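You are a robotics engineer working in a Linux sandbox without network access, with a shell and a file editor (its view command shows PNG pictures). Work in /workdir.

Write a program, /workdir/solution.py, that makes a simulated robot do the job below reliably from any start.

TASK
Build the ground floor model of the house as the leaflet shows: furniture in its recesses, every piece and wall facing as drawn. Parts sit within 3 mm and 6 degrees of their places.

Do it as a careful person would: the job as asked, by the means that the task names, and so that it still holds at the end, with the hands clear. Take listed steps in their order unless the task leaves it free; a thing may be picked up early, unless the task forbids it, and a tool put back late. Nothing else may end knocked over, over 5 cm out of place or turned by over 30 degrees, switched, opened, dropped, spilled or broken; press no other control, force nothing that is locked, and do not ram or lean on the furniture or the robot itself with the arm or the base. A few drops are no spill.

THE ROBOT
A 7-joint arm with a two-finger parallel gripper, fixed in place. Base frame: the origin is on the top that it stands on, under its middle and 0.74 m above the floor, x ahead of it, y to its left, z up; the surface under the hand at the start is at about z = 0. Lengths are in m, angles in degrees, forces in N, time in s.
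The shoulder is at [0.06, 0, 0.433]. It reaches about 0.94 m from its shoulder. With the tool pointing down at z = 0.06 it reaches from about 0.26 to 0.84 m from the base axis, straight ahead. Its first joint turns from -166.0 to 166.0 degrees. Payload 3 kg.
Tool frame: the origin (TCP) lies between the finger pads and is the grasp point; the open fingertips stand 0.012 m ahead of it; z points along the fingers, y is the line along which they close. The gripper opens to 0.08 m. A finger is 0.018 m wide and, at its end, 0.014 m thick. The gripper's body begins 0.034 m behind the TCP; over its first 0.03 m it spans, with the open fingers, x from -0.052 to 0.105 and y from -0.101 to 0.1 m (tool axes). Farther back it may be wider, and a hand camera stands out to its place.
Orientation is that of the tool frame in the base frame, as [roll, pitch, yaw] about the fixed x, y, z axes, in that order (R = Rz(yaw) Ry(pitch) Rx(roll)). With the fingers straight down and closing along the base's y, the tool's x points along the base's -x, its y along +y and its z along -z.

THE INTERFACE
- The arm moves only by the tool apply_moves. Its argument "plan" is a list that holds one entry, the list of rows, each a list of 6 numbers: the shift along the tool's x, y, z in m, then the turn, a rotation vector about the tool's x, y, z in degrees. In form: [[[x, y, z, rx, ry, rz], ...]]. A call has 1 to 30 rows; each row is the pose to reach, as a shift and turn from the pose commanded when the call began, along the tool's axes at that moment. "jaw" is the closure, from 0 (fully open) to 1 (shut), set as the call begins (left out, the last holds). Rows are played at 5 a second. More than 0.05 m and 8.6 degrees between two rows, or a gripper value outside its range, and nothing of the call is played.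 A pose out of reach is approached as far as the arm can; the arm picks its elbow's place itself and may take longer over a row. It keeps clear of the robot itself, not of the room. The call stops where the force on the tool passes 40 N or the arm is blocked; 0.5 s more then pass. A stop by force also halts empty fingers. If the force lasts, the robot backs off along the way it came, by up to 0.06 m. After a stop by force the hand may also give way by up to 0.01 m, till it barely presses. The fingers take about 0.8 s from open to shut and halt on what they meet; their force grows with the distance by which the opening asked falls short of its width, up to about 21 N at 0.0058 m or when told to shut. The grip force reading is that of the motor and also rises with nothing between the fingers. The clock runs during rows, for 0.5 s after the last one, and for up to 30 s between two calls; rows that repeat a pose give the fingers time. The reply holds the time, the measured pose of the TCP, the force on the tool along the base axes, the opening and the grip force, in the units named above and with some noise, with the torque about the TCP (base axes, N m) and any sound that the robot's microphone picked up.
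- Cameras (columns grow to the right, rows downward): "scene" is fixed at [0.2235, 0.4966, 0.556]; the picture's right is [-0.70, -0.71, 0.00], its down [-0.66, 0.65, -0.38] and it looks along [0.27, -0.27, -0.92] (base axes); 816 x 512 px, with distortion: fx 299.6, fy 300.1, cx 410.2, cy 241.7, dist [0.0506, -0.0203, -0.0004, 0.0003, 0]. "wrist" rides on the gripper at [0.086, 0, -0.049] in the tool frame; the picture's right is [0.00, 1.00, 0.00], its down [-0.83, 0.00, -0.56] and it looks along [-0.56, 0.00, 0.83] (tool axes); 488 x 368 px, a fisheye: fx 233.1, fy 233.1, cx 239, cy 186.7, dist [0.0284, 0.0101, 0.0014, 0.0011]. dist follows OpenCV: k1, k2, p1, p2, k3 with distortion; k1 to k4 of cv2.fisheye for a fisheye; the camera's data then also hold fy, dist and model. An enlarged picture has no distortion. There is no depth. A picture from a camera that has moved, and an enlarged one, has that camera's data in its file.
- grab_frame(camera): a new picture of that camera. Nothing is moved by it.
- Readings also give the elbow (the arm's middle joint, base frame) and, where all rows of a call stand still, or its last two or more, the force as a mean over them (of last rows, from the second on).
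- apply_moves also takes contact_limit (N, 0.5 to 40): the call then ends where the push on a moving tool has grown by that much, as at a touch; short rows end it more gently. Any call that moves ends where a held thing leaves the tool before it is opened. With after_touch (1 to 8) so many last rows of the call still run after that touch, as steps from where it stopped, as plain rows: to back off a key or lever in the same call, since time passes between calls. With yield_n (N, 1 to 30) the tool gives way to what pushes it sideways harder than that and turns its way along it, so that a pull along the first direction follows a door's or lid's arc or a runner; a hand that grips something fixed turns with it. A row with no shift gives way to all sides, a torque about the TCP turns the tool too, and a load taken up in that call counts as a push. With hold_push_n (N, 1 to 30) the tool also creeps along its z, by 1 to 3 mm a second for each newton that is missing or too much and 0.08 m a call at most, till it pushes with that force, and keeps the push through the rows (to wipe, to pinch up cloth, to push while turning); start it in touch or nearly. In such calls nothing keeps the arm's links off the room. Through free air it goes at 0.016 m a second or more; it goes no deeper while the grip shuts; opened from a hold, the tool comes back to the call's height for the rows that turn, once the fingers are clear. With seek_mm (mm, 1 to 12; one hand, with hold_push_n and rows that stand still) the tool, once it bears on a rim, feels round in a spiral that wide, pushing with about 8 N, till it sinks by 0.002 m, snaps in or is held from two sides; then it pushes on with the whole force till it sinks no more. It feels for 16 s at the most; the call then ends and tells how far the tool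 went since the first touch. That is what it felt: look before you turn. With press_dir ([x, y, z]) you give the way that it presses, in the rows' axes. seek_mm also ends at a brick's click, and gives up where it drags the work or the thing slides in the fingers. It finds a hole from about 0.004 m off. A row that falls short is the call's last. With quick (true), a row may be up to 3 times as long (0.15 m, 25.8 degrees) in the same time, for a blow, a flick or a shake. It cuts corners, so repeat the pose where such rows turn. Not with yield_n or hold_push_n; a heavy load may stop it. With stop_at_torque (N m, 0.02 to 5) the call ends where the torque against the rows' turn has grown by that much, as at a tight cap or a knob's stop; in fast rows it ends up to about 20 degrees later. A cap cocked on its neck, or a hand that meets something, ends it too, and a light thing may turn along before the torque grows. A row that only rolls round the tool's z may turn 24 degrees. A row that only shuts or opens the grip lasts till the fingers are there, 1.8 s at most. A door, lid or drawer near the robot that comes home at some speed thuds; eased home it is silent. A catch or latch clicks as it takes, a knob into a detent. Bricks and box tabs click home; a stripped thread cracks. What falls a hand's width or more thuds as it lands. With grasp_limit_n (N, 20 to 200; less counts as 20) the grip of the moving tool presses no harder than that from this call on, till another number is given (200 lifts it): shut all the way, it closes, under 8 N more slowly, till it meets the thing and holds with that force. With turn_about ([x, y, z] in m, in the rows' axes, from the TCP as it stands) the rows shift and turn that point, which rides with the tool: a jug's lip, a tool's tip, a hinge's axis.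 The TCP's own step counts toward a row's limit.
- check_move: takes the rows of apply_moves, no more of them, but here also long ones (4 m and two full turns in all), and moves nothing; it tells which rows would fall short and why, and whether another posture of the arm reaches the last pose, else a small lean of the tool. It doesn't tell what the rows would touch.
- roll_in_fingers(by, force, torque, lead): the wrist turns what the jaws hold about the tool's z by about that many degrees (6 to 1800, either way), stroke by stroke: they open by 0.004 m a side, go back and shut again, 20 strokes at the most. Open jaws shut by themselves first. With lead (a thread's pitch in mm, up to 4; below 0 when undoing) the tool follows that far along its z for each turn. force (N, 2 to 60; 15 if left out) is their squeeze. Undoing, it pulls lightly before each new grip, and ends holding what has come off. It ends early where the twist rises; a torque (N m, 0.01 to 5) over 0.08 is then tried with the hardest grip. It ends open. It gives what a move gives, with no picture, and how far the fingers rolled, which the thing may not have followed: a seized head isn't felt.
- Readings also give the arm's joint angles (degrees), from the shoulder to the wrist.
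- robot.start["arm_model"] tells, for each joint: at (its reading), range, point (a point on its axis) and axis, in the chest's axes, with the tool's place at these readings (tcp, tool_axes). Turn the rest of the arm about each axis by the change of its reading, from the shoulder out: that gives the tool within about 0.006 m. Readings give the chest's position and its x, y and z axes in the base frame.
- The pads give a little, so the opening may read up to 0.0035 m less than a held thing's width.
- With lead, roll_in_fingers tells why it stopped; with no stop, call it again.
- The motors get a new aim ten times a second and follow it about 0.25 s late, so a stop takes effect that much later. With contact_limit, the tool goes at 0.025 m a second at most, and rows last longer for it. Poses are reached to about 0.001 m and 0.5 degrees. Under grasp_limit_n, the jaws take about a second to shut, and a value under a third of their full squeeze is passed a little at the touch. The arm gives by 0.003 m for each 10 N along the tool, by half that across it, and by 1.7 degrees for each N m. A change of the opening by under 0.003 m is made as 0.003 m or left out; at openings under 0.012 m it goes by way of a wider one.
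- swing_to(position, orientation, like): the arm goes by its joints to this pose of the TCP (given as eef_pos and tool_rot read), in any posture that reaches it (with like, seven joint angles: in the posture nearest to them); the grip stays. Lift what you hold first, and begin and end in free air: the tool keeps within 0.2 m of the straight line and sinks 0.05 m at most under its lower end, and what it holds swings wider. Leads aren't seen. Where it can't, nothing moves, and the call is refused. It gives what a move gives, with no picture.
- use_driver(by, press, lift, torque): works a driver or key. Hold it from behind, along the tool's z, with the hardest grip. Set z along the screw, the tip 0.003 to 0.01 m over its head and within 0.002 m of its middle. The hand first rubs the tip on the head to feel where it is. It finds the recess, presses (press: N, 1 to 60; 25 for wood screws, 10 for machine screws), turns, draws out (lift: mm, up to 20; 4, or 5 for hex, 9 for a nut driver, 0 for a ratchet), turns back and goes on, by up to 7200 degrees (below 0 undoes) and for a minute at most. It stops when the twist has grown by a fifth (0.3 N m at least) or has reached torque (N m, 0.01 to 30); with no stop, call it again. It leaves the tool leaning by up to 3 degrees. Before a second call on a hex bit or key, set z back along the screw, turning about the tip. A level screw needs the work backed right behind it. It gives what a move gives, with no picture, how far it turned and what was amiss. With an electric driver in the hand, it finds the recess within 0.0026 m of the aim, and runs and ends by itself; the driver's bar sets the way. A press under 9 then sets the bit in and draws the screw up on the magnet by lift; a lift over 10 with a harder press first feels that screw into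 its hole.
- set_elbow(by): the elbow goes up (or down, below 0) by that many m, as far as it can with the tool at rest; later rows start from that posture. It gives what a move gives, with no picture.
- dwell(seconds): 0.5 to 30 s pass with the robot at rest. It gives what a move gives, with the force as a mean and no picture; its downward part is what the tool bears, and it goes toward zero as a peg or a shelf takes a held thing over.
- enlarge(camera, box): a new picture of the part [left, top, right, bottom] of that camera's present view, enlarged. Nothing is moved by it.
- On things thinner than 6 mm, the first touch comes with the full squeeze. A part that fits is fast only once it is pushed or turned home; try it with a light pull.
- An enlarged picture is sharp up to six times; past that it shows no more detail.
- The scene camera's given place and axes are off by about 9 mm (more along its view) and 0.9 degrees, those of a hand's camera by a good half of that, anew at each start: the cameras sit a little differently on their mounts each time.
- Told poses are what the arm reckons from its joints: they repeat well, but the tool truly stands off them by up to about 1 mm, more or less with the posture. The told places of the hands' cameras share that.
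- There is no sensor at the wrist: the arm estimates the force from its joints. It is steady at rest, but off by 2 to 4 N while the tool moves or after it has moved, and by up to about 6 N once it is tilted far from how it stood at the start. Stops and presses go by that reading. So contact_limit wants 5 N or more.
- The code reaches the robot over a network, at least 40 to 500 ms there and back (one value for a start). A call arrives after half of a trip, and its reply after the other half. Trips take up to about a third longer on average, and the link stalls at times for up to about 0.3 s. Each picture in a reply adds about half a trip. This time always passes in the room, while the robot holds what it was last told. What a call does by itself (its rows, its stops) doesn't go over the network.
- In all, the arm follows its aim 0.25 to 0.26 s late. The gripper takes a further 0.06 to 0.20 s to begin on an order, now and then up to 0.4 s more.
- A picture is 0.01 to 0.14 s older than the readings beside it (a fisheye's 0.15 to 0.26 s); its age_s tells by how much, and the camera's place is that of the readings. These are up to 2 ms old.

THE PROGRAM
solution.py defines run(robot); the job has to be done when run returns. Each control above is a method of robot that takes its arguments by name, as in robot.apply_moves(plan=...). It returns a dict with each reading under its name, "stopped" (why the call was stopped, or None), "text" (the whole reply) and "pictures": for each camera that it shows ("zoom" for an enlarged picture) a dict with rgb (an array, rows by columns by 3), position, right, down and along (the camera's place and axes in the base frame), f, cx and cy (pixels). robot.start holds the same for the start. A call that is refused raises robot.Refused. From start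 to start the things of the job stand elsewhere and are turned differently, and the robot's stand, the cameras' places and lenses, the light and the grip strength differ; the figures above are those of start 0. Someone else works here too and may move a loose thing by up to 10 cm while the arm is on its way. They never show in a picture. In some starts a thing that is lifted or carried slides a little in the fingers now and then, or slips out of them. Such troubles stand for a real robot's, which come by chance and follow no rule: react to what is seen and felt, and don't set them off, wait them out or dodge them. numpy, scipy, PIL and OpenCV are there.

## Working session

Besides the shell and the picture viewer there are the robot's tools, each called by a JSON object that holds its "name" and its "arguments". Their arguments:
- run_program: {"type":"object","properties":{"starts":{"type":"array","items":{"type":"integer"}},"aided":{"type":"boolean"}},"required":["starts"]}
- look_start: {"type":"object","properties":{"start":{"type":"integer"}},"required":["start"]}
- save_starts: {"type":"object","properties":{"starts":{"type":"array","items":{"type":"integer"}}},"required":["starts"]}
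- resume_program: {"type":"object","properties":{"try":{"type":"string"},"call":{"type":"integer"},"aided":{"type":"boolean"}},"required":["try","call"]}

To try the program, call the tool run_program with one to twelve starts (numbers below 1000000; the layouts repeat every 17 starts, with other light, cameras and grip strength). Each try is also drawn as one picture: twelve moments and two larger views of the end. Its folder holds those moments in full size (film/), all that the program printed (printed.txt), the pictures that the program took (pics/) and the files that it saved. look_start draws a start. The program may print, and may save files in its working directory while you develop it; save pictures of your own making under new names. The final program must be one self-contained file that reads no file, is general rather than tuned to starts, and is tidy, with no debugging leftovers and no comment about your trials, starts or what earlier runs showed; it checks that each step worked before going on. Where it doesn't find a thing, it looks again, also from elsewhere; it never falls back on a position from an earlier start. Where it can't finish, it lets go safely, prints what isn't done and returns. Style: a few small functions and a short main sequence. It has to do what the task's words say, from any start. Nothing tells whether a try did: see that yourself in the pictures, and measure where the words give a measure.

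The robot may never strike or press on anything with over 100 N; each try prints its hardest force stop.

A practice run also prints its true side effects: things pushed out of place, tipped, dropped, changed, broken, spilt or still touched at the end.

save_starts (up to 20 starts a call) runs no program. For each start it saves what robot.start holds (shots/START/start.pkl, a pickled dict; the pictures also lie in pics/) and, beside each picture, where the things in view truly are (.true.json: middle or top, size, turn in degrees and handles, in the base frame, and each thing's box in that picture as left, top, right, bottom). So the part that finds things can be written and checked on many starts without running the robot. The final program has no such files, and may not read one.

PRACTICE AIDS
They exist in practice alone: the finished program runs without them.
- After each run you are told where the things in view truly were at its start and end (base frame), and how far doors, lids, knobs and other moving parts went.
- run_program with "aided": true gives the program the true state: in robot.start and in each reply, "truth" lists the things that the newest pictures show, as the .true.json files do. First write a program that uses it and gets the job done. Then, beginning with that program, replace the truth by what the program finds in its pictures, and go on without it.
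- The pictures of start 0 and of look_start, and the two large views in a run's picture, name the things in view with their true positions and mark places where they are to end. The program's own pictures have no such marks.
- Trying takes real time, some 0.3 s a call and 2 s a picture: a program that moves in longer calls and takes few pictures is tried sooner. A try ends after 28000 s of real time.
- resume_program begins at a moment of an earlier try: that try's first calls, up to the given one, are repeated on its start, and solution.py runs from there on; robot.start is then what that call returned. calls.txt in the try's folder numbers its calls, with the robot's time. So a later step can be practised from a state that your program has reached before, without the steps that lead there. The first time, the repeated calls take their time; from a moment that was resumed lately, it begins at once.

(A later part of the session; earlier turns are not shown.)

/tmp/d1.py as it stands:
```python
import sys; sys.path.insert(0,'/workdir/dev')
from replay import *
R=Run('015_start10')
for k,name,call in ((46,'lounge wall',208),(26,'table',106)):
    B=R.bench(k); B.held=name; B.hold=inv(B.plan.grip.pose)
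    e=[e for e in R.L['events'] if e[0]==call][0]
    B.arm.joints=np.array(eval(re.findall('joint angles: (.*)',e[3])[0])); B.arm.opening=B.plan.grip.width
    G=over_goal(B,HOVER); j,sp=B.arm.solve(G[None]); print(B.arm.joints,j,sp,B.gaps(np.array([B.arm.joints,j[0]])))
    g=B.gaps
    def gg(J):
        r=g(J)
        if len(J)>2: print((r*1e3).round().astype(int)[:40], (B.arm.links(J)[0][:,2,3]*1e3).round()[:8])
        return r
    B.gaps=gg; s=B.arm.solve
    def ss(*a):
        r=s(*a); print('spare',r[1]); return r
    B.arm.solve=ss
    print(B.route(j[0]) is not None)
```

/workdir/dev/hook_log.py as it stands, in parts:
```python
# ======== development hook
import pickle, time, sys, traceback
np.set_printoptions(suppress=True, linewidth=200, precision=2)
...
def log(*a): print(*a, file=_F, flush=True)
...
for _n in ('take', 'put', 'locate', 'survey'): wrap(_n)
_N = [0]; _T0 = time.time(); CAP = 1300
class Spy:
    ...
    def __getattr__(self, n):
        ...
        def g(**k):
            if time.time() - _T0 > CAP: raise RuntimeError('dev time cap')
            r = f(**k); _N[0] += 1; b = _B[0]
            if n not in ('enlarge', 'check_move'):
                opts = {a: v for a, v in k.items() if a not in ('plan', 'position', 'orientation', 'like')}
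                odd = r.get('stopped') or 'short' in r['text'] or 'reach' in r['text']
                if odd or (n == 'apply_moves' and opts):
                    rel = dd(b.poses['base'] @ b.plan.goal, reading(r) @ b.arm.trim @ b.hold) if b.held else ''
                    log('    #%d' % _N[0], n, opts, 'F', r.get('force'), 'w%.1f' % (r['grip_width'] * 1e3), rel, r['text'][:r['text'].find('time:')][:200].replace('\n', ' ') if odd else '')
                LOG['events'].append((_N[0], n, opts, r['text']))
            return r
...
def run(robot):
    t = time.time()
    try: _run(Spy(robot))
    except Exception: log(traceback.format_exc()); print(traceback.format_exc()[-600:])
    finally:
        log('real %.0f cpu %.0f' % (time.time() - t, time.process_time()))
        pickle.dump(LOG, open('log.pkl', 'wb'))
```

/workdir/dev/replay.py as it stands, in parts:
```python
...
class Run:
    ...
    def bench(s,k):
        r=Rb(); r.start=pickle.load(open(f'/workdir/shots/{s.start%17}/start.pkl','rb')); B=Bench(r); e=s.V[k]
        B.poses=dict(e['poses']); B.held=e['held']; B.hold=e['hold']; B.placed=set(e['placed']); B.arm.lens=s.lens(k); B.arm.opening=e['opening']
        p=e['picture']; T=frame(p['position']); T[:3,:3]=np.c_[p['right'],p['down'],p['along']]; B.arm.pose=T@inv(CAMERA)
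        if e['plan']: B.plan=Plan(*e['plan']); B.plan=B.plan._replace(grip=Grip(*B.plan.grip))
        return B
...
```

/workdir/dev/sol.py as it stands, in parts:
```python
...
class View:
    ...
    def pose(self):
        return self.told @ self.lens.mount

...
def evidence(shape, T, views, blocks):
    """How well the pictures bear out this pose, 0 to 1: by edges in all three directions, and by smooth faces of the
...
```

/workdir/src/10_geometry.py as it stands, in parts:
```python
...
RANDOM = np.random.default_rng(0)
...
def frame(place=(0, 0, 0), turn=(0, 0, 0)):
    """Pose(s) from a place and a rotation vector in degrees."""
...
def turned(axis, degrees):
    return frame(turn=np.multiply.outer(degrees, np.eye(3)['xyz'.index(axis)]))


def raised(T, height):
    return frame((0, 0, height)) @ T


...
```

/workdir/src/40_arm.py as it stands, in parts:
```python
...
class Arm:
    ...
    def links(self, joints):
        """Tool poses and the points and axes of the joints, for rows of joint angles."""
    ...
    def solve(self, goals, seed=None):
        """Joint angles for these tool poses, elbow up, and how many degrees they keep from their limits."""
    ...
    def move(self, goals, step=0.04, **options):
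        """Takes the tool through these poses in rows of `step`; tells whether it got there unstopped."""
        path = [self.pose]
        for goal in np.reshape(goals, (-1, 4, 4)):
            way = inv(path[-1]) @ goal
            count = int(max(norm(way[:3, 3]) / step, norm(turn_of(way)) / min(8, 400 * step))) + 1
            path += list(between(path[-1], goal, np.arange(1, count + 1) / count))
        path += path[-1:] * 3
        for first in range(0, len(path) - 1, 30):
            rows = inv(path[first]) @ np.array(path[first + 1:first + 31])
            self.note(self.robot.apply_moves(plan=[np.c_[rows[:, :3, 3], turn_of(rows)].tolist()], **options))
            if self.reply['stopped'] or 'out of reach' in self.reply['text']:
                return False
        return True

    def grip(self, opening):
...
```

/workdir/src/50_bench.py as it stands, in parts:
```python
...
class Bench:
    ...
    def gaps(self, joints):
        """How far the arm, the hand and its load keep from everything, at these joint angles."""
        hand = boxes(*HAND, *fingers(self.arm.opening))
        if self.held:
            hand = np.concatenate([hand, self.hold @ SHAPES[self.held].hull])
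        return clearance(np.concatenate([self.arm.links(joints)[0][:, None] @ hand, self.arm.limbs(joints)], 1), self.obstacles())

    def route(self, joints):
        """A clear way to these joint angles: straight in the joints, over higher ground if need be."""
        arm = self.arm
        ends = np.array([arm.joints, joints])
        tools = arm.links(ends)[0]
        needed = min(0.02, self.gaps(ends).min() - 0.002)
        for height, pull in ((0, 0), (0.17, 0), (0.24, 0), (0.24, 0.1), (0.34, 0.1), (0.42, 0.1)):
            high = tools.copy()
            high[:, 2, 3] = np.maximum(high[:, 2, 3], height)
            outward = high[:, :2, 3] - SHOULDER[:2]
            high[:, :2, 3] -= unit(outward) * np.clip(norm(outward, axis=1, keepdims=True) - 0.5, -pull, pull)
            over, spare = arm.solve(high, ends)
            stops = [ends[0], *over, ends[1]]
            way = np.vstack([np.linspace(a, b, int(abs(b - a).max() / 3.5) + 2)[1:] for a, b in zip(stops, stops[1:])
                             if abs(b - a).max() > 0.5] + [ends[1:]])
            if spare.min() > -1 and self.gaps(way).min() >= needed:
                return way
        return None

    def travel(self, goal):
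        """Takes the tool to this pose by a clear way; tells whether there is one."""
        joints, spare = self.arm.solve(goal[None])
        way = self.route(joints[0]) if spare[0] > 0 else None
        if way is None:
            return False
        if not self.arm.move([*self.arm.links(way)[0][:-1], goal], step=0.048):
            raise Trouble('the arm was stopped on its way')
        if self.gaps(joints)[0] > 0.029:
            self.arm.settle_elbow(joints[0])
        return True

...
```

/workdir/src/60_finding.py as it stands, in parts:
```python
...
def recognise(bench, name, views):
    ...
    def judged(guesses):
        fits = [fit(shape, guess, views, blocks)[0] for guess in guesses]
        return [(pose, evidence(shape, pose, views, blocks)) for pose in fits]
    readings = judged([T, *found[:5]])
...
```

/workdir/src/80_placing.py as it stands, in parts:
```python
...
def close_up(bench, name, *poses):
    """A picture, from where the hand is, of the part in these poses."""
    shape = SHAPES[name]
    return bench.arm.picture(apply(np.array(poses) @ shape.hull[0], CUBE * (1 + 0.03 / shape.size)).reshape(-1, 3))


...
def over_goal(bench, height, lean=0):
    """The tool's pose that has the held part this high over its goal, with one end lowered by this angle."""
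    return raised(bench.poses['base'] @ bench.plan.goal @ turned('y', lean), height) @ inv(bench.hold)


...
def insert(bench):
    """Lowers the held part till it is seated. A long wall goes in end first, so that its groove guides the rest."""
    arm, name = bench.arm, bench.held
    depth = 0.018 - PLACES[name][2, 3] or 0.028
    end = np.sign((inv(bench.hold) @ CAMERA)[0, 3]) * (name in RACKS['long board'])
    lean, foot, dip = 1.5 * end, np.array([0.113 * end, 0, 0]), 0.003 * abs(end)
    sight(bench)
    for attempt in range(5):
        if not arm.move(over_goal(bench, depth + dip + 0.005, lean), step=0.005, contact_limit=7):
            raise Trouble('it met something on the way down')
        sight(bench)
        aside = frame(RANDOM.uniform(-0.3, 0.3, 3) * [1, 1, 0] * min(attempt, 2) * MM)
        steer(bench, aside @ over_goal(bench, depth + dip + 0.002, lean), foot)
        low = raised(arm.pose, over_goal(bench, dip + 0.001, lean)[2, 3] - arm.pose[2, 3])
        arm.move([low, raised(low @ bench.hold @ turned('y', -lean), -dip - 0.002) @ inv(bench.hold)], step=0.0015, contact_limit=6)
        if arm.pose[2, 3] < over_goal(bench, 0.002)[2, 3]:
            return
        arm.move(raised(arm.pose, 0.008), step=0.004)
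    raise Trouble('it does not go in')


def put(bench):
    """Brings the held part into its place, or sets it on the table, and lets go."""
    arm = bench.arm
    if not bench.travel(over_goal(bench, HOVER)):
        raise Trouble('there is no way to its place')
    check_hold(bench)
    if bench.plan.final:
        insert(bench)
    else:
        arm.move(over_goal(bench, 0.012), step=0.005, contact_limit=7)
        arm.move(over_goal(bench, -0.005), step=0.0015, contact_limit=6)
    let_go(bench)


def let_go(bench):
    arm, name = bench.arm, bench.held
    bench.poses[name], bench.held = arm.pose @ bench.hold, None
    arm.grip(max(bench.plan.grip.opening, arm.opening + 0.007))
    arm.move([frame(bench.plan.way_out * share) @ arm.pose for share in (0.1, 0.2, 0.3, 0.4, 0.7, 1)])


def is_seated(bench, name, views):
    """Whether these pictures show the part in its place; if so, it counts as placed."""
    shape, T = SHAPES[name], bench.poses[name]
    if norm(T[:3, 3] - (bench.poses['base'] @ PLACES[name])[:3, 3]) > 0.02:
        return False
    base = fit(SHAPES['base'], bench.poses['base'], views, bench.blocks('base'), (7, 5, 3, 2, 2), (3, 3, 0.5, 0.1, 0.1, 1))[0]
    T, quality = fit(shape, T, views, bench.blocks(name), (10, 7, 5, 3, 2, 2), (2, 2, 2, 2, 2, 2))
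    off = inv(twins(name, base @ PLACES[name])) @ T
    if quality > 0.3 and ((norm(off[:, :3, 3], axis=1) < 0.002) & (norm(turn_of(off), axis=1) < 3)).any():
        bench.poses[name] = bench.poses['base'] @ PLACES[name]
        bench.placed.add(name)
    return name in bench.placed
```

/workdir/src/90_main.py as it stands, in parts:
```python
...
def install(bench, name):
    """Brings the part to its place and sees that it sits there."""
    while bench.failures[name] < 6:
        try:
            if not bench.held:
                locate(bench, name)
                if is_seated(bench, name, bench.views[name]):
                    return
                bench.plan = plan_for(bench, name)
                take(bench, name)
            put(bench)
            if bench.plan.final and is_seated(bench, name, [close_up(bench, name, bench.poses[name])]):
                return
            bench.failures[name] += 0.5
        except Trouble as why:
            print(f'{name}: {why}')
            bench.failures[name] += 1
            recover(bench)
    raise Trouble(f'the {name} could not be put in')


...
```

```bash
cd /workdir && python3 - <<'E'
def sub(f,a,b,n=1):
    s=open(f).read(); assert s.count(a)>=1,(f,a); open(f,'w').write(s.replace(a,b) if n==0 else s.replace(a,b,n))
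def cut(f,a,b,new):
    s=open(f).read(); i=s.index(a); j=s.index(b,i); open(f,'w').write(s[:i]+new+s[j:])
cut('src/50_bench.py','    def route(','    def travel(','''    def route(self, joints):
        """A clear way to these joint angles: straight in the joints, else higher up, else by detours."""
        arm = self.arm
        ends = np.array([arm.joints, joints])
        tools, end_gap = arm.links(ends)[0], self.gaps(ends).min()
        for attempt, margin in enumerate(np.linspace(0.022, 0.005, 48)):
            shifts = RANDOM.uniform(-0.1, 0.1, (2, 3)) * (attempt > 3)
            shifts[:, 2] = np.maximum((0, 0.17, 0.24, 0.34)[attempt % 4] - tools[:, 2, 3], 0)
            over, spare = arm.solve(frame(shifts) @ tools, ends)
            stops = [ends[0], *over, ends[1]]
            way = np.vstack([np.linspace(a, b, int(abs(b - a).max() / 3.5) + 2)[1:] for a, b in zip(stops, stops[1:])
                             if abs(b - a).max() > 0.5] + [ends[1:]])
            if spare.min() > -1 and self.gaps(way).min() >= min(margin, end_gap - 0.002):
                return way
        return None

''')
sub('src/40_arm.py',"""            if self.reply['stopped'] or 'out of reach' in self.reply['text']:
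                return False
        return True
""","""            if self.reply['stopped'] or 'stopped in row' in self.reply['text']:
                return False
        return norm(self.pose[:3, 3] - path[-1][:3, 3]) < 0.005
""")
sub('src/60_finding.py',"""        return [(pose, evidence(shape, pose, views, blocks)) for pose in fits]""",
"""        return [(pose, evidence(shape, pose, views, blocks) * ('wall' not in name or pose[2, 2] > -0.7)) for pose in fits]""")
cut('src/80_placing.py',"        low = raised(arm.pose, over_goal","        arm.move(raised(arm.pose, 0.008)","""        leaning = raised(arm.pose, over_goal(bench, dip + depth / 2, lean)[2, 3] - arm.pose[2, 3])
        level = raised(leaning @ bench.hold @ turned('y', -lean), -dip) @ inv(bench.hold)
        arm.move([leaning, level, raised(level, -depth / 2 - 0.002)], step=0.0015, contact_limit=6)
        if arm.pose[2, 3] < over_goal(bench, min(depth / 2, 0.0035) + 0.0007)[2, 3]:
            return
""")
sub('src/90_main.py',"""            if bench.plan.final and is_seated(bench, name, [close_up(bench, name, bench.poses[name])]):
                return
""","""            if bench.plan.final and is_seated(bench, name, [close_up(bench, name, bench.poses[name])]):
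                return
""")
sub('src/80_placing.py',"""        arm.move(over_goal(bench, -0.005), step=0.0015, contact_limit=6)
    let_go(bench)
""","""        arm.move(over_goal(bench, -0.005), step=0.0015, contact_limit=6)
    let_go(bench, bench.poses['base'] @ bench.plan.goal)
""")
sub('src/80_placing.py',"""def let_go(bench):
    arm, name = bench.arm, bench.held
    bench.poses[name], bench.held = arm.pose @ bench.hold, None
""","""def let_go(bench, T):
    \"\"\"Opens the hand on a part that is to rest in this pose, and draws back.\"\"\"
    arm = bench.arm
    bench.poses[bench.held], bench.held = T, None
""")
sub('src/80_placing.py',"norm(off[:, :3, 3], axis=1) < 0.002)","norm(off[:, :3, 3], axis=1) < 0.0025)")
f='dev/hook_log.py'
sub(f,"odd = r.get('stopped') or 'short' in r['text'] or 'reach' in r['text']","tail = ' '.join(l for l in r['text'].split('\\n') if not re.match(r'(time|eef_pos|tool_rot|force|mean force|ft_torque|grip_width|finger_force|joint|elbow|chest)', l)).replace('the force on the tool changed by as much as was asked; the commanded pose now lies on the row\\'s line, as far along as the tool got', 'touch').strip(); odd = r.get('stopped') or tail")
sub(f,"r['text'][:r['text'].find('time:')][:200].replace('\\n', ' ') if odd else ''","tail[:200], r.get('stopped') or ''")
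sub(f,"import pickle, time, sys, traceback","import pickle, time, sys, traceback, re, resource")
sub(f,"log('real %.0f cpu %.0f' % (time.time() - t, time.process_time()))","log('real %.0f cpu %.0f mem %d' % (time.time() - t, time.process_time(), resource.getrusage(0).ru_maxrss // 1024))")
sub(f,"CAP = 1300","CAP = 2400")
E
./build log; python3 /tmp/d1.py | grep -E "True|False"; free -m
```

```text
True
True
               total        used        free      shared  buff/cache   available
Mem:            3984         376        3480          13         352        3608
Swap:              0           0           0
```

{"name": "run_program", "arguments": {"starts": [10,3,0,5]}}

```text
start 10: the program ran to its end; ended at 730 s after 252 calls; force stops 0; side effects: none; picture: runs/016_start10/film.png
truly, at the start (base frame, m): model base middle [0.467, 0.317, 0.009], turned -179.0 degrees; front door wall middle [0.127, 0.294, 0.04], turned 0.0 degrees; spine wall middle [0.127, 0.344, 0.04], turned 0.0 degrees; lounge wall middle [0.127, 0.394, 0.04], turned 0.0 degrees; kitchen wall middle [0.755, 0.3, 0.036], turned 0.0 degrees; patio door wall middle [0.755, 0.35, 0.036], turned 0.0 degrees; gable wall middle [0.755, 0.4, 0.036], turned 0.0 degrees; model table middle [0.232, 0.244, 0.023], turned 144.0 degrees; model kitchen middle [0.317, 0.12, 0.017], turned 77.0 degrees; model cabinet middle [0.728, 0.252, 0.037], turned -143.0 degrees; model sofa middle [0.719, 0.126, 0.017], turned 85.0 degrees; model staircase middle [0.783, 0.152, 0.031], turned 158.0 degrees; leaflet middle [0.502, 0.561, 0.133], turned 6.0 degrees; parts board middle [0.127, 0.289, 0.009], turned 0.0 degrees; parts board middle [0.755, 0.295, 0.009], turned 0.0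 degrees
truly, at the end (base frame, m): model base middle [0.467, 0.317, 0.009], turned -179.0 degrees; front door wall middle [0.127, 0.294, 0.04], turned 0.0 degrees; spine wall middle [0.127, 0.344, 0.04], turned 0.0 degrees; lounge wall middle [0.121, 0.383, 0.019], turned 0.0 degrees; kitchen wall middle [0.755, 0.3, 0.036], turned 0.0 degrees; patio door wall middle [0.755, 0.35, 0.036], turned 0.0 degrees; gable wall middle [0.755, 0.4, 0.036], turned 0.0 degrees; model table middle [0.516, 0.286, 0.029], turned -179.0 degrees; model kitchen middle [0.514, 0.377, 0.031], turned 1.0 degrees; model cabinet middle [0.45, 0.26, 0.043], turned -179.0 degrees; model sofa middle [0.401, 0.264, 0.031], turned -179.0 degrees; model staircase middle [0.387, 0.358, 0.04], turned -179.0 degrees; parts board middle [0.127, 0.289, 0.009], turned 0.0 degrees; leaflet middle [0.502, 0.561, 0.133], turned 6.0 degrees
table: there is no way to its place
kitchen: it did not come free
lounge wall: the arm was stopped on its way
lounge wall: there is no way to take hold of it
lounge wall: there is no way to take hold of it
lounge wall: there is no way to take hold of it
lounge wall: there is no way to take hold of it
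lounge wall: there is no way to take hold of it
Stopped: the lounge wall could not be put in
Not in place: lounge wall, spine wall, front door wall, kitchen wall, patio door wall, gable wall

start 3: the program ran to its end; ended at 1150 s after 388 calls; force stops 0; side effects: none; picture: runs/016_start3/film.png
truly, at the start (base frame, m): model base middle [0.524, 0.083, 0.009], turned 49.0 degrees; front door wall middle [0.749, 0.317, 0.04], turned -126.0 degrees; spine wall middle [0.789, 0.287, 0.04], turned -126.0 degrees; lounge wall middle [0.83, 0.258, 0.04], turned -126.0 degrees; kitchen wall middle [0.31, -0.12, 0.036], turned -135.0 degrees; patio door wall middle [0.346, -0.156, 0.036], turned -135.0 degrees; gable wall middle [0.381, -0.191, 0.036], turned -135.0 degrees; model table middle [0.719, 0.412, 0.023], turned -126.0 degrees; model kitchen middle [0.608, 0.278, 0.025], turned 133.0 degrees; model cabinet middle [0.288, 0.084, 0.029], turned -148.0 degrees; model sofa middle [0.208, 0.107, 0.017], turned -174.0 degrees; model staircase middle [0.269, -0.033, 0.034], turned -50.0 degrees; parts board middle [0.745, 0.32, 0.009], turned -126.0 degrees; leaflet middle [0.741, -0.062, 0.133], turned -132.0 degrees
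truly, at the end (base frame, m): model base middle [0.524, 0.083, 0.009], turned 49.0 degrees; front door wall middle [0.581, 0.033, 0.043], turned 49.0 degrees; spine wall middle [0.53, 0.078, 0.043], turned 49.0 degrees; lounge wall middle [0.467, 0.133, 0.043], turned 49.0 degrees; kitchen wall middle [0.569, 0.071, 0.046], turned 138.0 degrees; patio door wall middle [0.458, 0.008, 0.046], turned 139.0 degrees; gable wall middle [0.59, 0.158, 0.046], turned 139.0 degrees; model table middle [0.467, 0.069, 0.029], turned 49.0 degrees; model kitchen middle [0.536, 0.009, 0.031], turned -132.0 degrees; model cabinet middle [0.492, 0.135, 0.043], turned 49.0 degrees; model sofa middle [0.528, 0.168, 0.031], turned 48.0 degrees; model staircase middle [0.608, 0.115, 0.04], turned 48.0 degrees; parts board middle [0.745, 0.32, 0.009], turned -126.0 degrees; leaflet middle [0.741, -0.062, 0.133], turned -132.0 degrees; parts board middle [0.307, -0.116, 0.009], turned -135.0 degrees
The ground floor is built.

start 0: the program ran to its end; ended at 1384 s after 455 calls; force stops 0; side effects: none; picture: runs/016_start0/film.png
truly, at the start (base frame, m): model base middle [0.433, 0.259, 0.009], turned 93.0 degrees; front door wall middle [0.104, 0.322, 0.04], turned -2.0 degrees; spine wall middle [0.106, 0.372, 0.04], turned -2.0 degrees; lounge wall middle [0.108, 0.422, 0.04], turned -2.0 degrees; kitchen wall middle [0.681, 0.308, 0.036], turned -2.0 degrees; patio door wall middle [0.683, 0.358, 0.036], turned -2.0 degrees; gable wall middle [0.685, 0.408, 0.036], turned -2.0 degrees; model table middle [0.042, 0.244, 0.023], turned -2.0 degrees; model kitchen middle [0.204, 0.121, 0.017], turned -44.0 degrees; model cabinet middle [0.658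, 0.139, 0.029], turned -65.0 degrees; model sofa middle [0.779, 0.154, 0.02], turned -10.0 degrees; model staircase middle [0.78, 0.224, 0.034], turned -6.0 degrees; parts board middle [0.68, 0.303, 0.009], turned -2.0 degrees; leaflet middle [0.419, 0.578, 0.133], turned 2.0 degrees
truly, at the end (base frame, m): model base middle [0.433, 0.259, 0.009], turned 93.0 degrees; front door wall middle [0.509, 0.262, 0.043], turned 93.0 degrees; spine wall middle [0.441, 0.259, 0.043], turned 93.0 degrees; lounge wall middle [0.358, 0.255, 0.043], turned 93.0 degrees; kitchen wall middle [0.474, 0.28, 0.046], turned -177.0 degrees; patio door wall middle [0.439, 0.159, 0.046], turned -177.0 degrees; gable wall middle [0.666, 0.435, 0.014], turned -9.0 degrees; model table middle [0.403, 0.209, 0.029], turned -88.0 degrees; model kitchen middle [0.494, 0.213, 0.031], turned -87.0 degrees; model cabinet middle [0.374, 0.274, 0.043], turned 93.0 degrees; model sofa middle [0.377, 0.322, 0.031], turned 93.0 degrees; model staircase middle [0.472, 0.339, 0.04], turned 92.0 degrees; parts board middle [0.68, 0.303, 0.009], turned -2.0 degrees; leaflet middle [0.419, 0.578, 0.133], turned 2.0 degrees
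front door wall: it has moved
front door wall: it has moved
front door wall: it has moved
gable wall: the arm was stopped on its way
gable wall: there is no way to take hold of it
gable wall: there is no way to take hold of it
gable wall: there is no way to take hold of it
gable wall: there is no way to take hold of it
gable wall: there is no way to take hold of it
Stopped: the gable wall could not be put in
Not in place: gable wall

start 5: the program ran to its end; ended at 1261 s after 465 calls; force stops 0; side effects: none; picture: runs/016_start5/film.png
truly, at the start (base frame, m): model base middle [0.265, 0.413, 0.009], turned -86.0 degrees; front door wall middle [0.299, 0.715, 0.04], turned -81.0 degrees; spine wall middle [0.348, 0.722, 0.04], turned -81.0 degrees; lounge wall middle [0.398, 0.73, 0.04], turned -81.0 degrees; kitchen wall middle [0.306, 0.141, 0.036], turned -91.0 degrees; patio door wall middle [0.356, 0.14, 0.036], turned -91.0 degrees; gable wall middle [0.406, 0.138, 0.036], turned -91.0 degrees; model table middle [0.211, 0.762, 0.023], turned -81.0 degrees; model kitchen middle [0.232, 0.606, 0.025], turned -92.0 degrees; model cabinet middle [0.258, 0.192, 0.037], turned 179.0 degrees; model sofa middle [0.163, 0.169, 0.022], turned 179.0 degrees; model staircase middle [0.194, 0.05, 0.034], turned -35.0 degrees; parts board middle [0.301, 0.141, 0.009], turned -91.0 degrees; leaflet middle [0.568, 0.407, 0.133], turned -90.0 degrees
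truly, at the end (base frame, m): model base middle [0.265, 0.413, 0.009], turned -86.0 degrees; front door wall middle [0.19, 0.407, 0.043], turned -86.0 degrees; spine wall middle [0.258, 0.412, 0.043], turned -86.0 degrees; lounge wall middle [0.341, 0.419, 0.043], turned -86.0 degrees; kitchen wall middle [0.225, 0.39, 0.046], turned 4.0 degrees; patio door wall middle [0.259, 0.513, 0.046], turned 4.0 degrees; gable wall middle [0.273, 0.313, 0.046], turned 5.0 degrees; model table middle [0.295, 0.464, 0.029], turned 94.0 degrees; model kitchen middle [0.204, 0.457, 0.031], turned 94.0 degrees; model cabinet middle [0.324, 0.4, 0.043], turned -86.0 degrees; model sofa middle [0.323, 0.35, 0.031], turned -86.0 degrees; model staircase middle [0.229, 0.331, 0.04], turned -86.0 degrees; parts board middle [0.301, 0.141, 0.009], turned -91.0 degrees; leaflet middle [0.568, 0.407, 0.133], turned -90.0 degrees; parts board middle [0.294, 0.714, 0.009], turned -81.0 degrees
The ground floor is built.
```

```bash
cd /workdir; for d in runs/016*; do echo $d; tail -1 $d/log.txt; done
```

```text
runs/016_start0
real 961 cpu 141 mem 633
runs/016_start10
real 508 cpu 94 mem 498
runs/016_start3
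real 837 cpu 123 mem 593
runs/016_start5
real 939 cpu 134 mem 623
```

```bash
cd /workdir; cut -c1-260 runs/016_start10/log.txt | sed -n '/>> kitchen/,$p' | grep -v "fit \(sight\|is_seated\) base" | head -60; cut -c1-260 runs/016_start0/log.txt | sed -n '/>> gable/,$p' | head -20
```

```text
>> kitchen call 152 real 337
  plan kitchen final c3.0 tilt 1 0 w20.0 o27.0 a359 [ 0.  0. 25.] in [ 1. -0. 50.] up [ 0.  0. 50.] 2s
    #153 apply_moves {'jaw': 0.5375000000000001} F [0.9, 0.8, -0.1] w36.5   
    fit take kitchen v [36] q 0.79 [ 0.5  0.4 -0.6  0.4 -0.  -0. ]
    fit take kitchen v [36, 20, 21] q 0.61 [ 0.   0.   0.  -0.2 -0.1  0.1]
    #159 apply_moves {'contact_limit': 8} F [1.3, -0.4, 0.5] w36.5   
    #160 apply_moves {'jaw': 1.0} F [1.4, -0.8, 1.2] w19.5   
    #161 apply_moves {} F [0.0, 0.1, -0.4] w0.0 [200.7 251.8  19.6  -0.7  -0.5  75.9] stopped in row 5: the held thing left the tool; the commanded pose is now the measured one stopped in row 5: the held thing left the tool; the commanded pose is now the measu
  !! take it did not come free
    #162 apply_moves {'jaw': 0.9} F [0.1, 0.1, -0.2] w8.0   
  recognise kitchen [37, 38] 0.39 0.27 [316.5 120.7  17.2] yaw -103.0 tilt 1.1
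  seated False
  plan kitchen final c3.3 tilt 1 0 w20.0 o27.0 a359 [ 0.  0. 22.] in [ 1.  0. 50.] up [ 0.  0. 50.] 0s
    #171 apply_moves {'jaw': 0.5375000000000001} F [0.9, -0.6, 0.3] w37.1   
    fit take kitchen v [39] q 0.78 [-0.4  0.7 -0.3  0.8  0.3 -0.3]
    fit take kitchen v [39, 37, 38] q 0.63 [-0.2  0.3  0.2  0.2  0.2 -0.1]
    #175 apply_moves {'contact_limit': 8} F [0.6, -0.4, 0.3] w37.1   
    #176 apply_moves {'jaw': 1.0} F [0.6, -0.2, 0.4] w18.6   
    fit sight kitchen v [40] q 0.79 [-0.1  1.1  0.   0.1 -0.1  0.1]
    #181 apply_moves {'contact_limit': 7} F [0.5, 0.1, 0.4] w18.6 [ 0.5  0.   9.4  0.1  0.1 -0.1]  
    fit sight kitchen v [41] q 0.75 [ 0.2 -0.1  0.1 -0.  -0.   0. ]
    #183 apply_moves {'contact_limit': 7} F [0.2, 0.0, 0.5] w18.6 [-0.4 -0.   7.8  0.1  0.   0.4]  
    steer [-0.1 -0.1 -0.3  0.1  0.   0.4]
    #187 apply_moves {'contact_limit': 6} F [-0.1, 0.2, 1.7] w18.6 [-0.2 -0.   0.6  0.1  0.   0.4] stopped in row 8: touch stopped in row 8: the force on the tool changed by as much as was asked; the commanded pose now lies on the row's line, as far along as t
    #188 apply_moves {'jaw': 0.6625000000000001} F [0.2, 0.3, 1.2] w26.6   
    fit is_seated kitchen v [42] q 0.71 [ 0.1 -0.5  0.4 -0.3 -0.6  0.2]
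  seated True
== kitchen None cpu 5
>> staircase call 190 real 401
  plan staircase final c3.5 tilt 12 0 w26.0 o33.0 a328 [ 0.  0. 23.] in [-3. -9. 49.] up [ 0.  0. 50.] 2s
    #191 apply_moves {'jaw': 0.4625} F [1.3, 0.2, -0.1] w42.6   
    fit take staircase v [43] q 0.74 [-0.7  0.1  0.3 -2.1  0.1 -0.4]
    fit take staircase v [43, 14, 15, 16] q 0.47 [-0.1 -0.1  0.  -0.2  0.2  0.2]
    #195 apply_moves {'contact_limit': 8} F [0.7, -0.4, 1.0] w42.6   
    #196 apply_moves {'jaw': 1.0} F [0.6, -0.7, 1.0] w25.6   
    fit sight staircase v [44] q 0.72 [-0.3  0.1 -0.7 -0.5  0.   0. ]
    #202 apply_moves {'contact_limit': 7} F [0.0, -0.8, 0.1] w25.6 [-0.6  0.3  8.8 -0.2 -0.   0.2]  
    fit sight staircase v [45] q 0.74 [ 0.   0.   0.1 -0.2 -0.   0. ]
    #204 apply_moves {'contact_limit': 7} F [0.3, 0.2, 0.0] w25.6 [ 0.1 -0.1  8.7  0.1 -0.1  0.1]  
    steer [ 0.7  0.1 -0.1  0.1 -0.1  0.1]
    #209 apply_moves {'contact_limit': 6} F [1.3, 0.0, 0.9] w25.6 [ 0.1 -0.4  0.4  0.1 -0.1  0.1] stopped in row 7: touch stopped in row 7: the force on the tool changed by as much as was asked; the commanded pose now lies on the row's line, as far along as th
    #210 apply_moves {'jaw': 0.5874999999999999} F [1.0, 0.0, 0.6] w32.6   
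    fit is_seated staircase v [46] q 0.68 [ 0.2 -0.   1.  -0.3 -0.2 -0.1]
  seated True
== staircase None cpu 3
>> lounge wall call 212 real 440
  recognise lounge wall [47, 48] 0.40 0.39 [127.1 395.2  38.8] yaw -0.0 tilt 1.1
  recognise lounge wall [47, 48, 49] 0.37 0.35 [126.8 395.1  40.2] yaw 0.0 tilt 0.8
  recognise lounge wall [47, 48, 49, 50] 0.33 0.29 [126.5 395.   39.8] yaw -0.0 tilt 0.5
  plan lounge wall final c4.5 tilt 0 0 w6.0 o13.0 a359 [-27.   0.  56.] in [ 0. -0. 50.] up [ 0.  0. 50.] 5s
    #231 apply_moves {'jaw': 0.7125} F [0.5, 0.7, 0.4] w22.7   
    fit take lounge wall v [51] q 0.72 [-0.6  0.6  0.2  1.3  0.1  0.1]
    fit take lounge wall v [51, 47, 48, 49, 50] q 0.70 [-0.1  0.  -0.2  0.1 -0.1  0.1]
    #238 apply_moves {'contact_limit': 8} F [-0.1, 1.3, 0.3] w22.7   
    #239 apply_moves {'jaw': 1.0} F [-0.9, 0.2, 0.4] w5.8   
    #241 apply_moves {} F [-0.1, 0.1, 1.0] w0.0 [ 334.8 -160.7  273.6   -0.2   -1.3 -179.2] heard: thud stopped in row 13: the held thing left the tool; the commanded pose is now the measured one stopped in row 13: the held thing left the tool; the commanded p
  !! put the arm was stopped on its way
    #242 apply_moves {'jaw': 0.9} F [-0.1, 0.0, 1.0] w8.0   
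  recognise lounge wall [52, 53] 0.51 0.41 [119.8 384.   19.3] yaw -0.2 tilt 104.5
  seated False
>> gable wall call 422 real 880
  recognise gable wall [88, 89] 0.44 0.42 [685.3 408.6  39.3] yaw 177.4 tilt 2.3
  recognise gable wall [88, 89, 90] 0.31 0.28 [684.5 408.6  35.5] yaw -2.6 tilt 0.1
  plan gable wall final c3.1 tilt 0 0 w6.0 o13.0 a359 [12.  0. 46.] in [-0. -0. 50.] up [ 0.  0. 50.] 3s
    #434 apply_moves {'jaw': 0.7125} F [2.4, 1.7, 0.5] w22.8   
    fit take gable wall v [91] q 0.87 [ 1.9  0.   1.8  0.3 -0.5 -0.1]
    fit take gable wall v [91, 88, 89, 90] q 0.86 [ 0.  -0.1  0.1  0.  -0.  -0. ]
    #437 apply_moves {'contact_limit': 8} F [-0.2, 0.7, -0.9] w22.8   
    #438 apply_moves {'jaw': 1.0} F [0.0, 1.1, -0.8] w5.7   
    #440 apply_moves {} F [1.1, 1.0, 1.2] w0.0 [-220.3  -52.2  105.2    0.2    0.3  144.5] heard: thud stopped in row 13: the held thing left the tool; the commanded pose is now the measured one stopped in row 13: the held thing left the tool; the commanded po
  !! put the arm was stopped on its way
    #441 apply_moves {'jaw': 0.9} F [1.3, 1.4, 1.4] w8.1   
  recognise gable wall [92, 93] 0.17 0.13 [665.9 433.5  14.7] yaw -8.8 tilt 103.6
  recognise gable wall [92, 93, 94] 0.25 0.20 [666.1 435.5  13.7] yaw -8.8 tilt 107.6
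  seated False
  !! plan_for there is no way to take hold of it
    #451 apply_moves {'jaw': 0.7987500000000001} F [0.3, 0.8, 0.2] w15.9   
  seated False
  !! plan_for there is no way to take hold of it
    #452 apply_moves {'jaw': 0.7012499999999999} F [0.3, 0.9, 0.2] w24.0   
```

View /workdir/runs/016_start0/film.png

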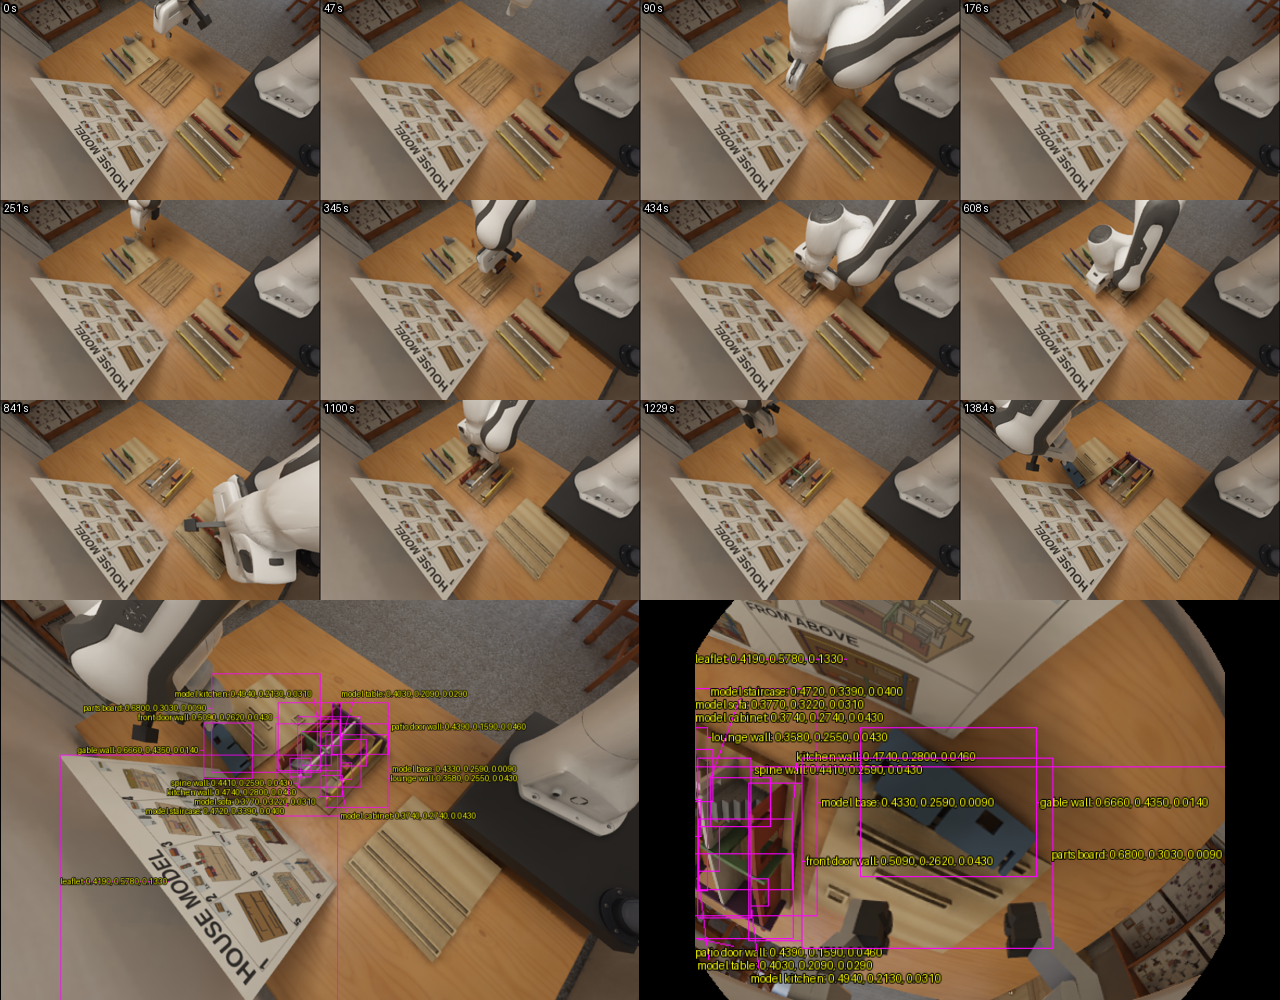

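```bash
cd /workdir && cut -c1-150 runs/016_start0/log.txt | sed -n '/>> front/,/>> gable/p' | grep -v "fit \(sight\|is_seated\) base\|jaw" | sed 's/stopped in row \([0-9]*\): touch.*/T\1/'; for s in 3 5; do grep -E "contact_limit': 6|seated|>>|!!|plan" runs/016_start$s/log.txt | grep -v "fit" | sed -n '/>> lounge/,$p' | sed 's/stopped in row \([0-9]*\): touch.*/T\1/' | cut -c1-130; done
```

```text
>> front door wall call 278 real 593
  recognise front door wall [59, 60] 0.35 0.26 [104.2 322.6  39.7] yaw -2.0 tilt 0.3
  recognise front door wall [59, 60, 61] 0.34 0.25 [104.1 322.6  39.6] yaw -2.0 tilt 0.1
  plan front door wall final c6.0 tilt 0 0 w6.0 o13.0 a216 [-27.   0.  56.] in [ 0.  0. 50.] up [ 0.  0. 50.] 4s
    fit take front door wall v [62] q 0.85 [-2.6  1.2  2.2  0.4  1.6 -0.2]
  !! take it has moved
  recognise front door wall [63, 64] 0.40 0.29 [103.9 322.7  38.4] yaw -2.0 tilt 0.2
  plan front door wall final c6.6 tilt 0 0 w6.0 o13.0 a216 [-27.   0.  56.] in [-0. -0. 50.] up [ 0.  0. 50.] 0s
    fit take front door wall v [65] q 0.82 [-3.1  1.   3.1 -0.   2.2 -0.2]
  !! take it has moved
  recognise front door wall [66, 67] 0.40 0.30 [103.9 322.8  38.8] yaw -2.0 tilt 0.1
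  plan front door wall final c6.8 tilt 0 0 w6.0 o13.0 a179 [-27.   0.  62.] in [-0. -0. 50.] up [ 0.  0. 50.] 0s
    fit take front door wall v [68] q 0.79 [-2.6  1.1  3.3  0.1  1.7 -0.2]
  !! take it has moved
  recognise front door wall [69, 70] 0.40 0.30 [104.2 322.6  37.8] yaw -1.9 tilt 0.5
  plan front door wall final c7.1 tilt 1 0 w6.0 o13.0 a192 [-30.   0.  56.] in [-0. -0. 50.] up [ 0.  0. 50.] 0s
    fit take front door wall v [71] q 0.87 [-1.1  0.8  1.8  0.2  0.2 -0.1]
    fit take front door wall v [71, 69, 70] q 0.78 [-0.2 -0.   1.1 -0.4  0.2 -0.1]
    #346 apply_moves {'contact_limit': 8} F [0.4, 0.1, 1.6] w22.8   
    fit sight front door wall v [72] q 0.88 [-0.7  0.4  1.  -0.   0.1 -0.1]
    #352 apply_moves {'contact_limit': 7} F [2.7, 2.3, 0.7] w5.7 [-0.4  0.  14.8 -0.1 -1.2  0.3]  
    fit sight front door wall v [73] q 0.87 [-0.2  0.   0.4  0.   0.1 -0. ]
    #354 apply_moves {'contact_limit': 7} F [2.2, 2.1, 1.1] w5.7 [ 0.  -0.3 14.4 -0.1 -1.9 -0.1]  
    steer [ 0.1 -0.3  0.3 -0.1 -0.4 -0.1]
    #358 apply_moves {'contact_limit': 6} F [1.1, 1.3, 2.3] w5.7 [ 0.  -0.2  0.1  0.1 -0.3 -0.1] T13
    fit is_seated front door wall v [74] q 0.82 [-0.3 -0.1  0.1 -0.  -0.   0. ]
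  seated True
== front door wall None cpu 17
>> kitchen wall call 361 real 735
  recognise kitchen wall [75, 76] 0.55 0.00 [680.4 308.7  35.2] yaw -2.5 tilt 0.4
  plan kitchen wall final c2.3 tilt 0 0 w6.0 o13.0 a216 [ 0.  0. 52.] in [ 0. -0. 50.] up [ 0.  0. 50.] 2s
    fit take kitchen wall v [77] q 0.91 [ 0.9 -0.5  1.  -0.1 -0.3 -0.1]
    fit take kitchen wall v [77, 75, 76] q 0.78 [ 0.9 -0.5  0.8 -0.3 -0.3 -0.2]
    #377 apply_moves {'contact_limit': 8} F [0.5, 0.1, 0.5] w22.8   
    fit sight kitchen wall v [78] q 0.81 [ 0.2 -0.3  0.3  0.1  0.2 -0.1]
    #384 apply_moves {'contact_limit': 7} F [-0.3, 1.5, 1.1] w5.4 [ 0.2 -0.9  4.4 -0.1 -0.1 -0.2]  
    fit sight kitchen wall v [79] q 0.77 [-0.1  0.1 -0.   0.1  0.1  0. ]
    #386 apply_moves {'contact_limit': 7} F [0.5, 1.7, 0.6] w5.4 [-0.  -0.1  4.4 -0.1 -0.   0.3]  
    steer [-0.   0.1  0.2 -0.1 -0.   0.3]
    #388 apply_moves {'contact_limit': 6} F [0.5, 2.4, 0.0] w5.4 [-0.   0.1  0.  -0.1  0.1  0.3] T6
    fit is_seated kitchen wall v [80] q 0.82 [ 0.2 -0.2  0.7  0.2  0.3  0.4]
  seated True
== kitchen wall None cpu 4
>> patio door wall call 391 real 785
  recognise patio door wall [81, 82] 0.55 0.54 [683.6 358.7  37.8] yaw -2.6 tilt 0.7
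  recognise patio door wall [81, 82, 83] 0.31 0.26 [682.5 358.6  35.6] yaw -2.6 tilt 0.3
  plan patio door wall final c3.4 tilt 0 0 w6.0 o13.0 a260 [12.  0. 46.] in [ 0. -0. 50.] up [ 0.  0. 50.] 3s
    fit take patio door wall v [84] q 0.85 [ 1.1 -0.4  1.3 -0.  -0.2 -0.1]
    fit take patio door wall v [84, 81, 82, 83] q 0.84 [-0.  -0.4  0.1 -0.3 -0.1 -0.1]
    #406 apply_moves {'contact_limit': 8} F [1.5, 1.2, 1.3] w22.5   
    fit sight patio door wall v [85] q 0.79 [ 0.2 -0.2  0.   0.   0.4 -0. ]
    #412 apply_moves {'contact_limit': 7} F [0.1, 1.5, 0.8] w5.7 [-0.5  0.5  5.4  0.2  0.1 -0.4]  
    fit sight patio door wall v [86] q 0.83 [ 0.9  0.   0.8  0.1 -0.4 -0.1]
    #414 apply_moves {'contact_limit': 7} F [-0.2, 0.6, 0.1] w5.7 [-0.1 -0.8  4.2 -0.2  0.  -0.1]  
    steer [-0.4 -0.3  0.2 -0.2  0.  -0.1]
    #419 apply_moves {'contact_limit': 6} F [0.3, 1.2, 0.0] w5.7 [-0.3 -0.1  0.3 -0.2  0.  -0.1] T6
    fit is_seated patio door wall v [87] q 0.89 [-0.5 -0.   0.1  0.  -0.1 -0.1]
  seated True
== patio door wall None cpu 8
>> gable wall call 422 real 880
>> lounge wall call 211 real 449
  plan lounge wall final c8.9 tilt 8 8 w6.0 o13.0 a292 [42.  0. 56.] in [-4. -5. 50.] up [ 0.  0. 50.] 5s
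    #233 apply_moves {'contact_limit': 6} F [1.4, -0.4, -1.5] w5.8 [ 0.3  0.3  0.9 -0.1  0.2 -0.2] T12
  seated True
>> spine wall call 236 real 507
  plan spine wall final c10.9 tilt 15 15 w6.0 o13.0 a212 [39.  0. 56.] in [ -8. -10.  48.] up [ 0.  0. 50.] 5s
    #268 apply_moves {'contact_limit': 6} F [1.0, 1.0, 0.3] w5.8 [ 0.1 -0.3  1.   0.   0.2  0. ] T11
  seated True
>> front door wall call 271 real 578
  plan front door wall final c10.2 tilt 15 15 w6.0 o13.0 a272 [30.  0. 56.] in [ 7. 11. 48.] up [ 0.  0. 50.] 5s
    #306 apply_moves {'contact_limit': 6} F [0.4, 1.9, 2.3] w5.8 [-0.3 -0.1 -0.5 -0.3  0.2 -0.1]  
  seated True
>> kitchen wall call 309 real 654
  plan kitchen wall final c4.1 tilt 0 0 w6.0 o13.0 a216 [ 0.  0. 52.] in [17. 15. 45.] up [15.  6. 47.] 2s
    #330 apply_moves {'contact_limit': 6} F [-0.3, 0.6, -0.3] w5.4 [ 0.3  0.1  0.5 -0.1 -0.  -0.2] T6
  seated True
>> patio door wall call 333 real 703
  plan patio door wall final c4.1 tilt 1 0 w6.0 o13.0 a260 [12.  0. 46.] in [ 0. -0. 50.] up [ 0.  0. 50.] 3s
    #357 apply_moves {'contact_limit': 6} F [0.5, 0.5, -1.3] w5.8 [-0.2 -0.2  0.  -0.   0.1 -0.1] T6
  seated True
>> gable wall call 360 real 770
  plan gable wall final c3.2 tilt 0 0 w6.0 o13.0 a359 [12.  0. 46.] in [ 0. -0. 50.] up [ 0.  0. 50.] 3s
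    #385 apply_moves {'contact_limit': 6} F [0.0, -1.0, 3.4] w5.8 [-0.1 -0.5  0.3  0.2 -0.3  0.3]  
  seated True
>> lounge wall call 273 real 545
  plan lounge wall final c6.1 tilt 0 0 w6.0 o13.0 a288 [42.  0. 56.] in [ 0. -0. 50.] up [ 0.  0. 50.] 5s
    #296 apply_moves {'contact_limit': 6} F [0.0, 0.5, 1.5] w5.8 [ 1.6  0.9  9.   0.   1.4 -0.3] T5
    #305 apply_moves {'contact_limit': 6} F [2.3, 0.0, -0.5] w5.8 [-0.8 -0.3  1.3 -0.2  0.3  0.1] T12
  seated True
>> spine wall call 308 real 603
  plan spine wall final c4.9 tilt 0 0 w6.0 o13.0 a260 [30.  0. 56.] in [ 0. -0. 50.] up [ 0.  0. 50.] 4s
    #338 apply_moves {'contact_limit': 6} F [0.9, 0.7, 1.3] w5.8 [-0.2  0.2  0.5  0.2  0.1  0.1] T13
  seated True
>> front door wall call 341 real 664
  plan front door wall final c5.0 tilt 0 0 w6.0 o13.0 a280 [30.  0. 56.] in [-0.  0. 50.] up [ 0.  0. 50.] 4s
    #366 apply_moves {'contact_limit': 6} F [-0.5, 0.1, 0.9] w5.8 [-0.1  0.6  4.9 -0.   0.4  0.1] T9
    #375 apply_moves {'contact_limit': 6} F [0.5, 0.6, 1.3] w5.8 [ 0.4 -0.6  0.1 -0.1  0.1  0.1] T13
  seated True
>> kitchen wall call 378 real 727
  plan kitchen wall final c4.2 tilt 1 0 w6.0 o13.0 a216 [ 0.  0. 52.] in [-1. 24. 44.] up [20. -4. 46.] 2s
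    #400 apply_moves {'contact_limit': 6} F [-1.1, 0.8, 1.2] w5.3 [ 0.4 -0.2  1.6  0.3  0.2  0.2] T3
    #408 apply_moves {'contact_limit': 6} F [-0.9, 1.0, 1.4] w5.3 [ 0.5  0.1  0.6  0.   0.4 -0.3] T6
  seated True
>> patio door wall call 411 real 785
  plan patio door wall final c3.8 tilt 0 0 w6.0 o13.0 a260 [12.  0. 46.] in [ 0.  0. 50.] up [ 0.  0. 50.] 3s
    #429 apply_moves {'contact_limit': 6} F [-0.4, 0.0, 1.2] w5.8 [-0.2  0.4 -0.3 -0.1 -0.3 -0.2] T6
  seated True
>> gable wall call 432 real 841
  plan gable wall final c3.6 tilt 0 0 w6.0 o13.0 a359 [12.  0. 46.] in [-0. -0. 50.] up [ 0.  0. 50.] 3s
    #462 apply_moves {'contact_limit': 6} F [0.8, -0.3, 0.0] w5.4 [ 0.2 -0.2  0.3 -0.2 -0.3  0.1] T5
  seated True
```

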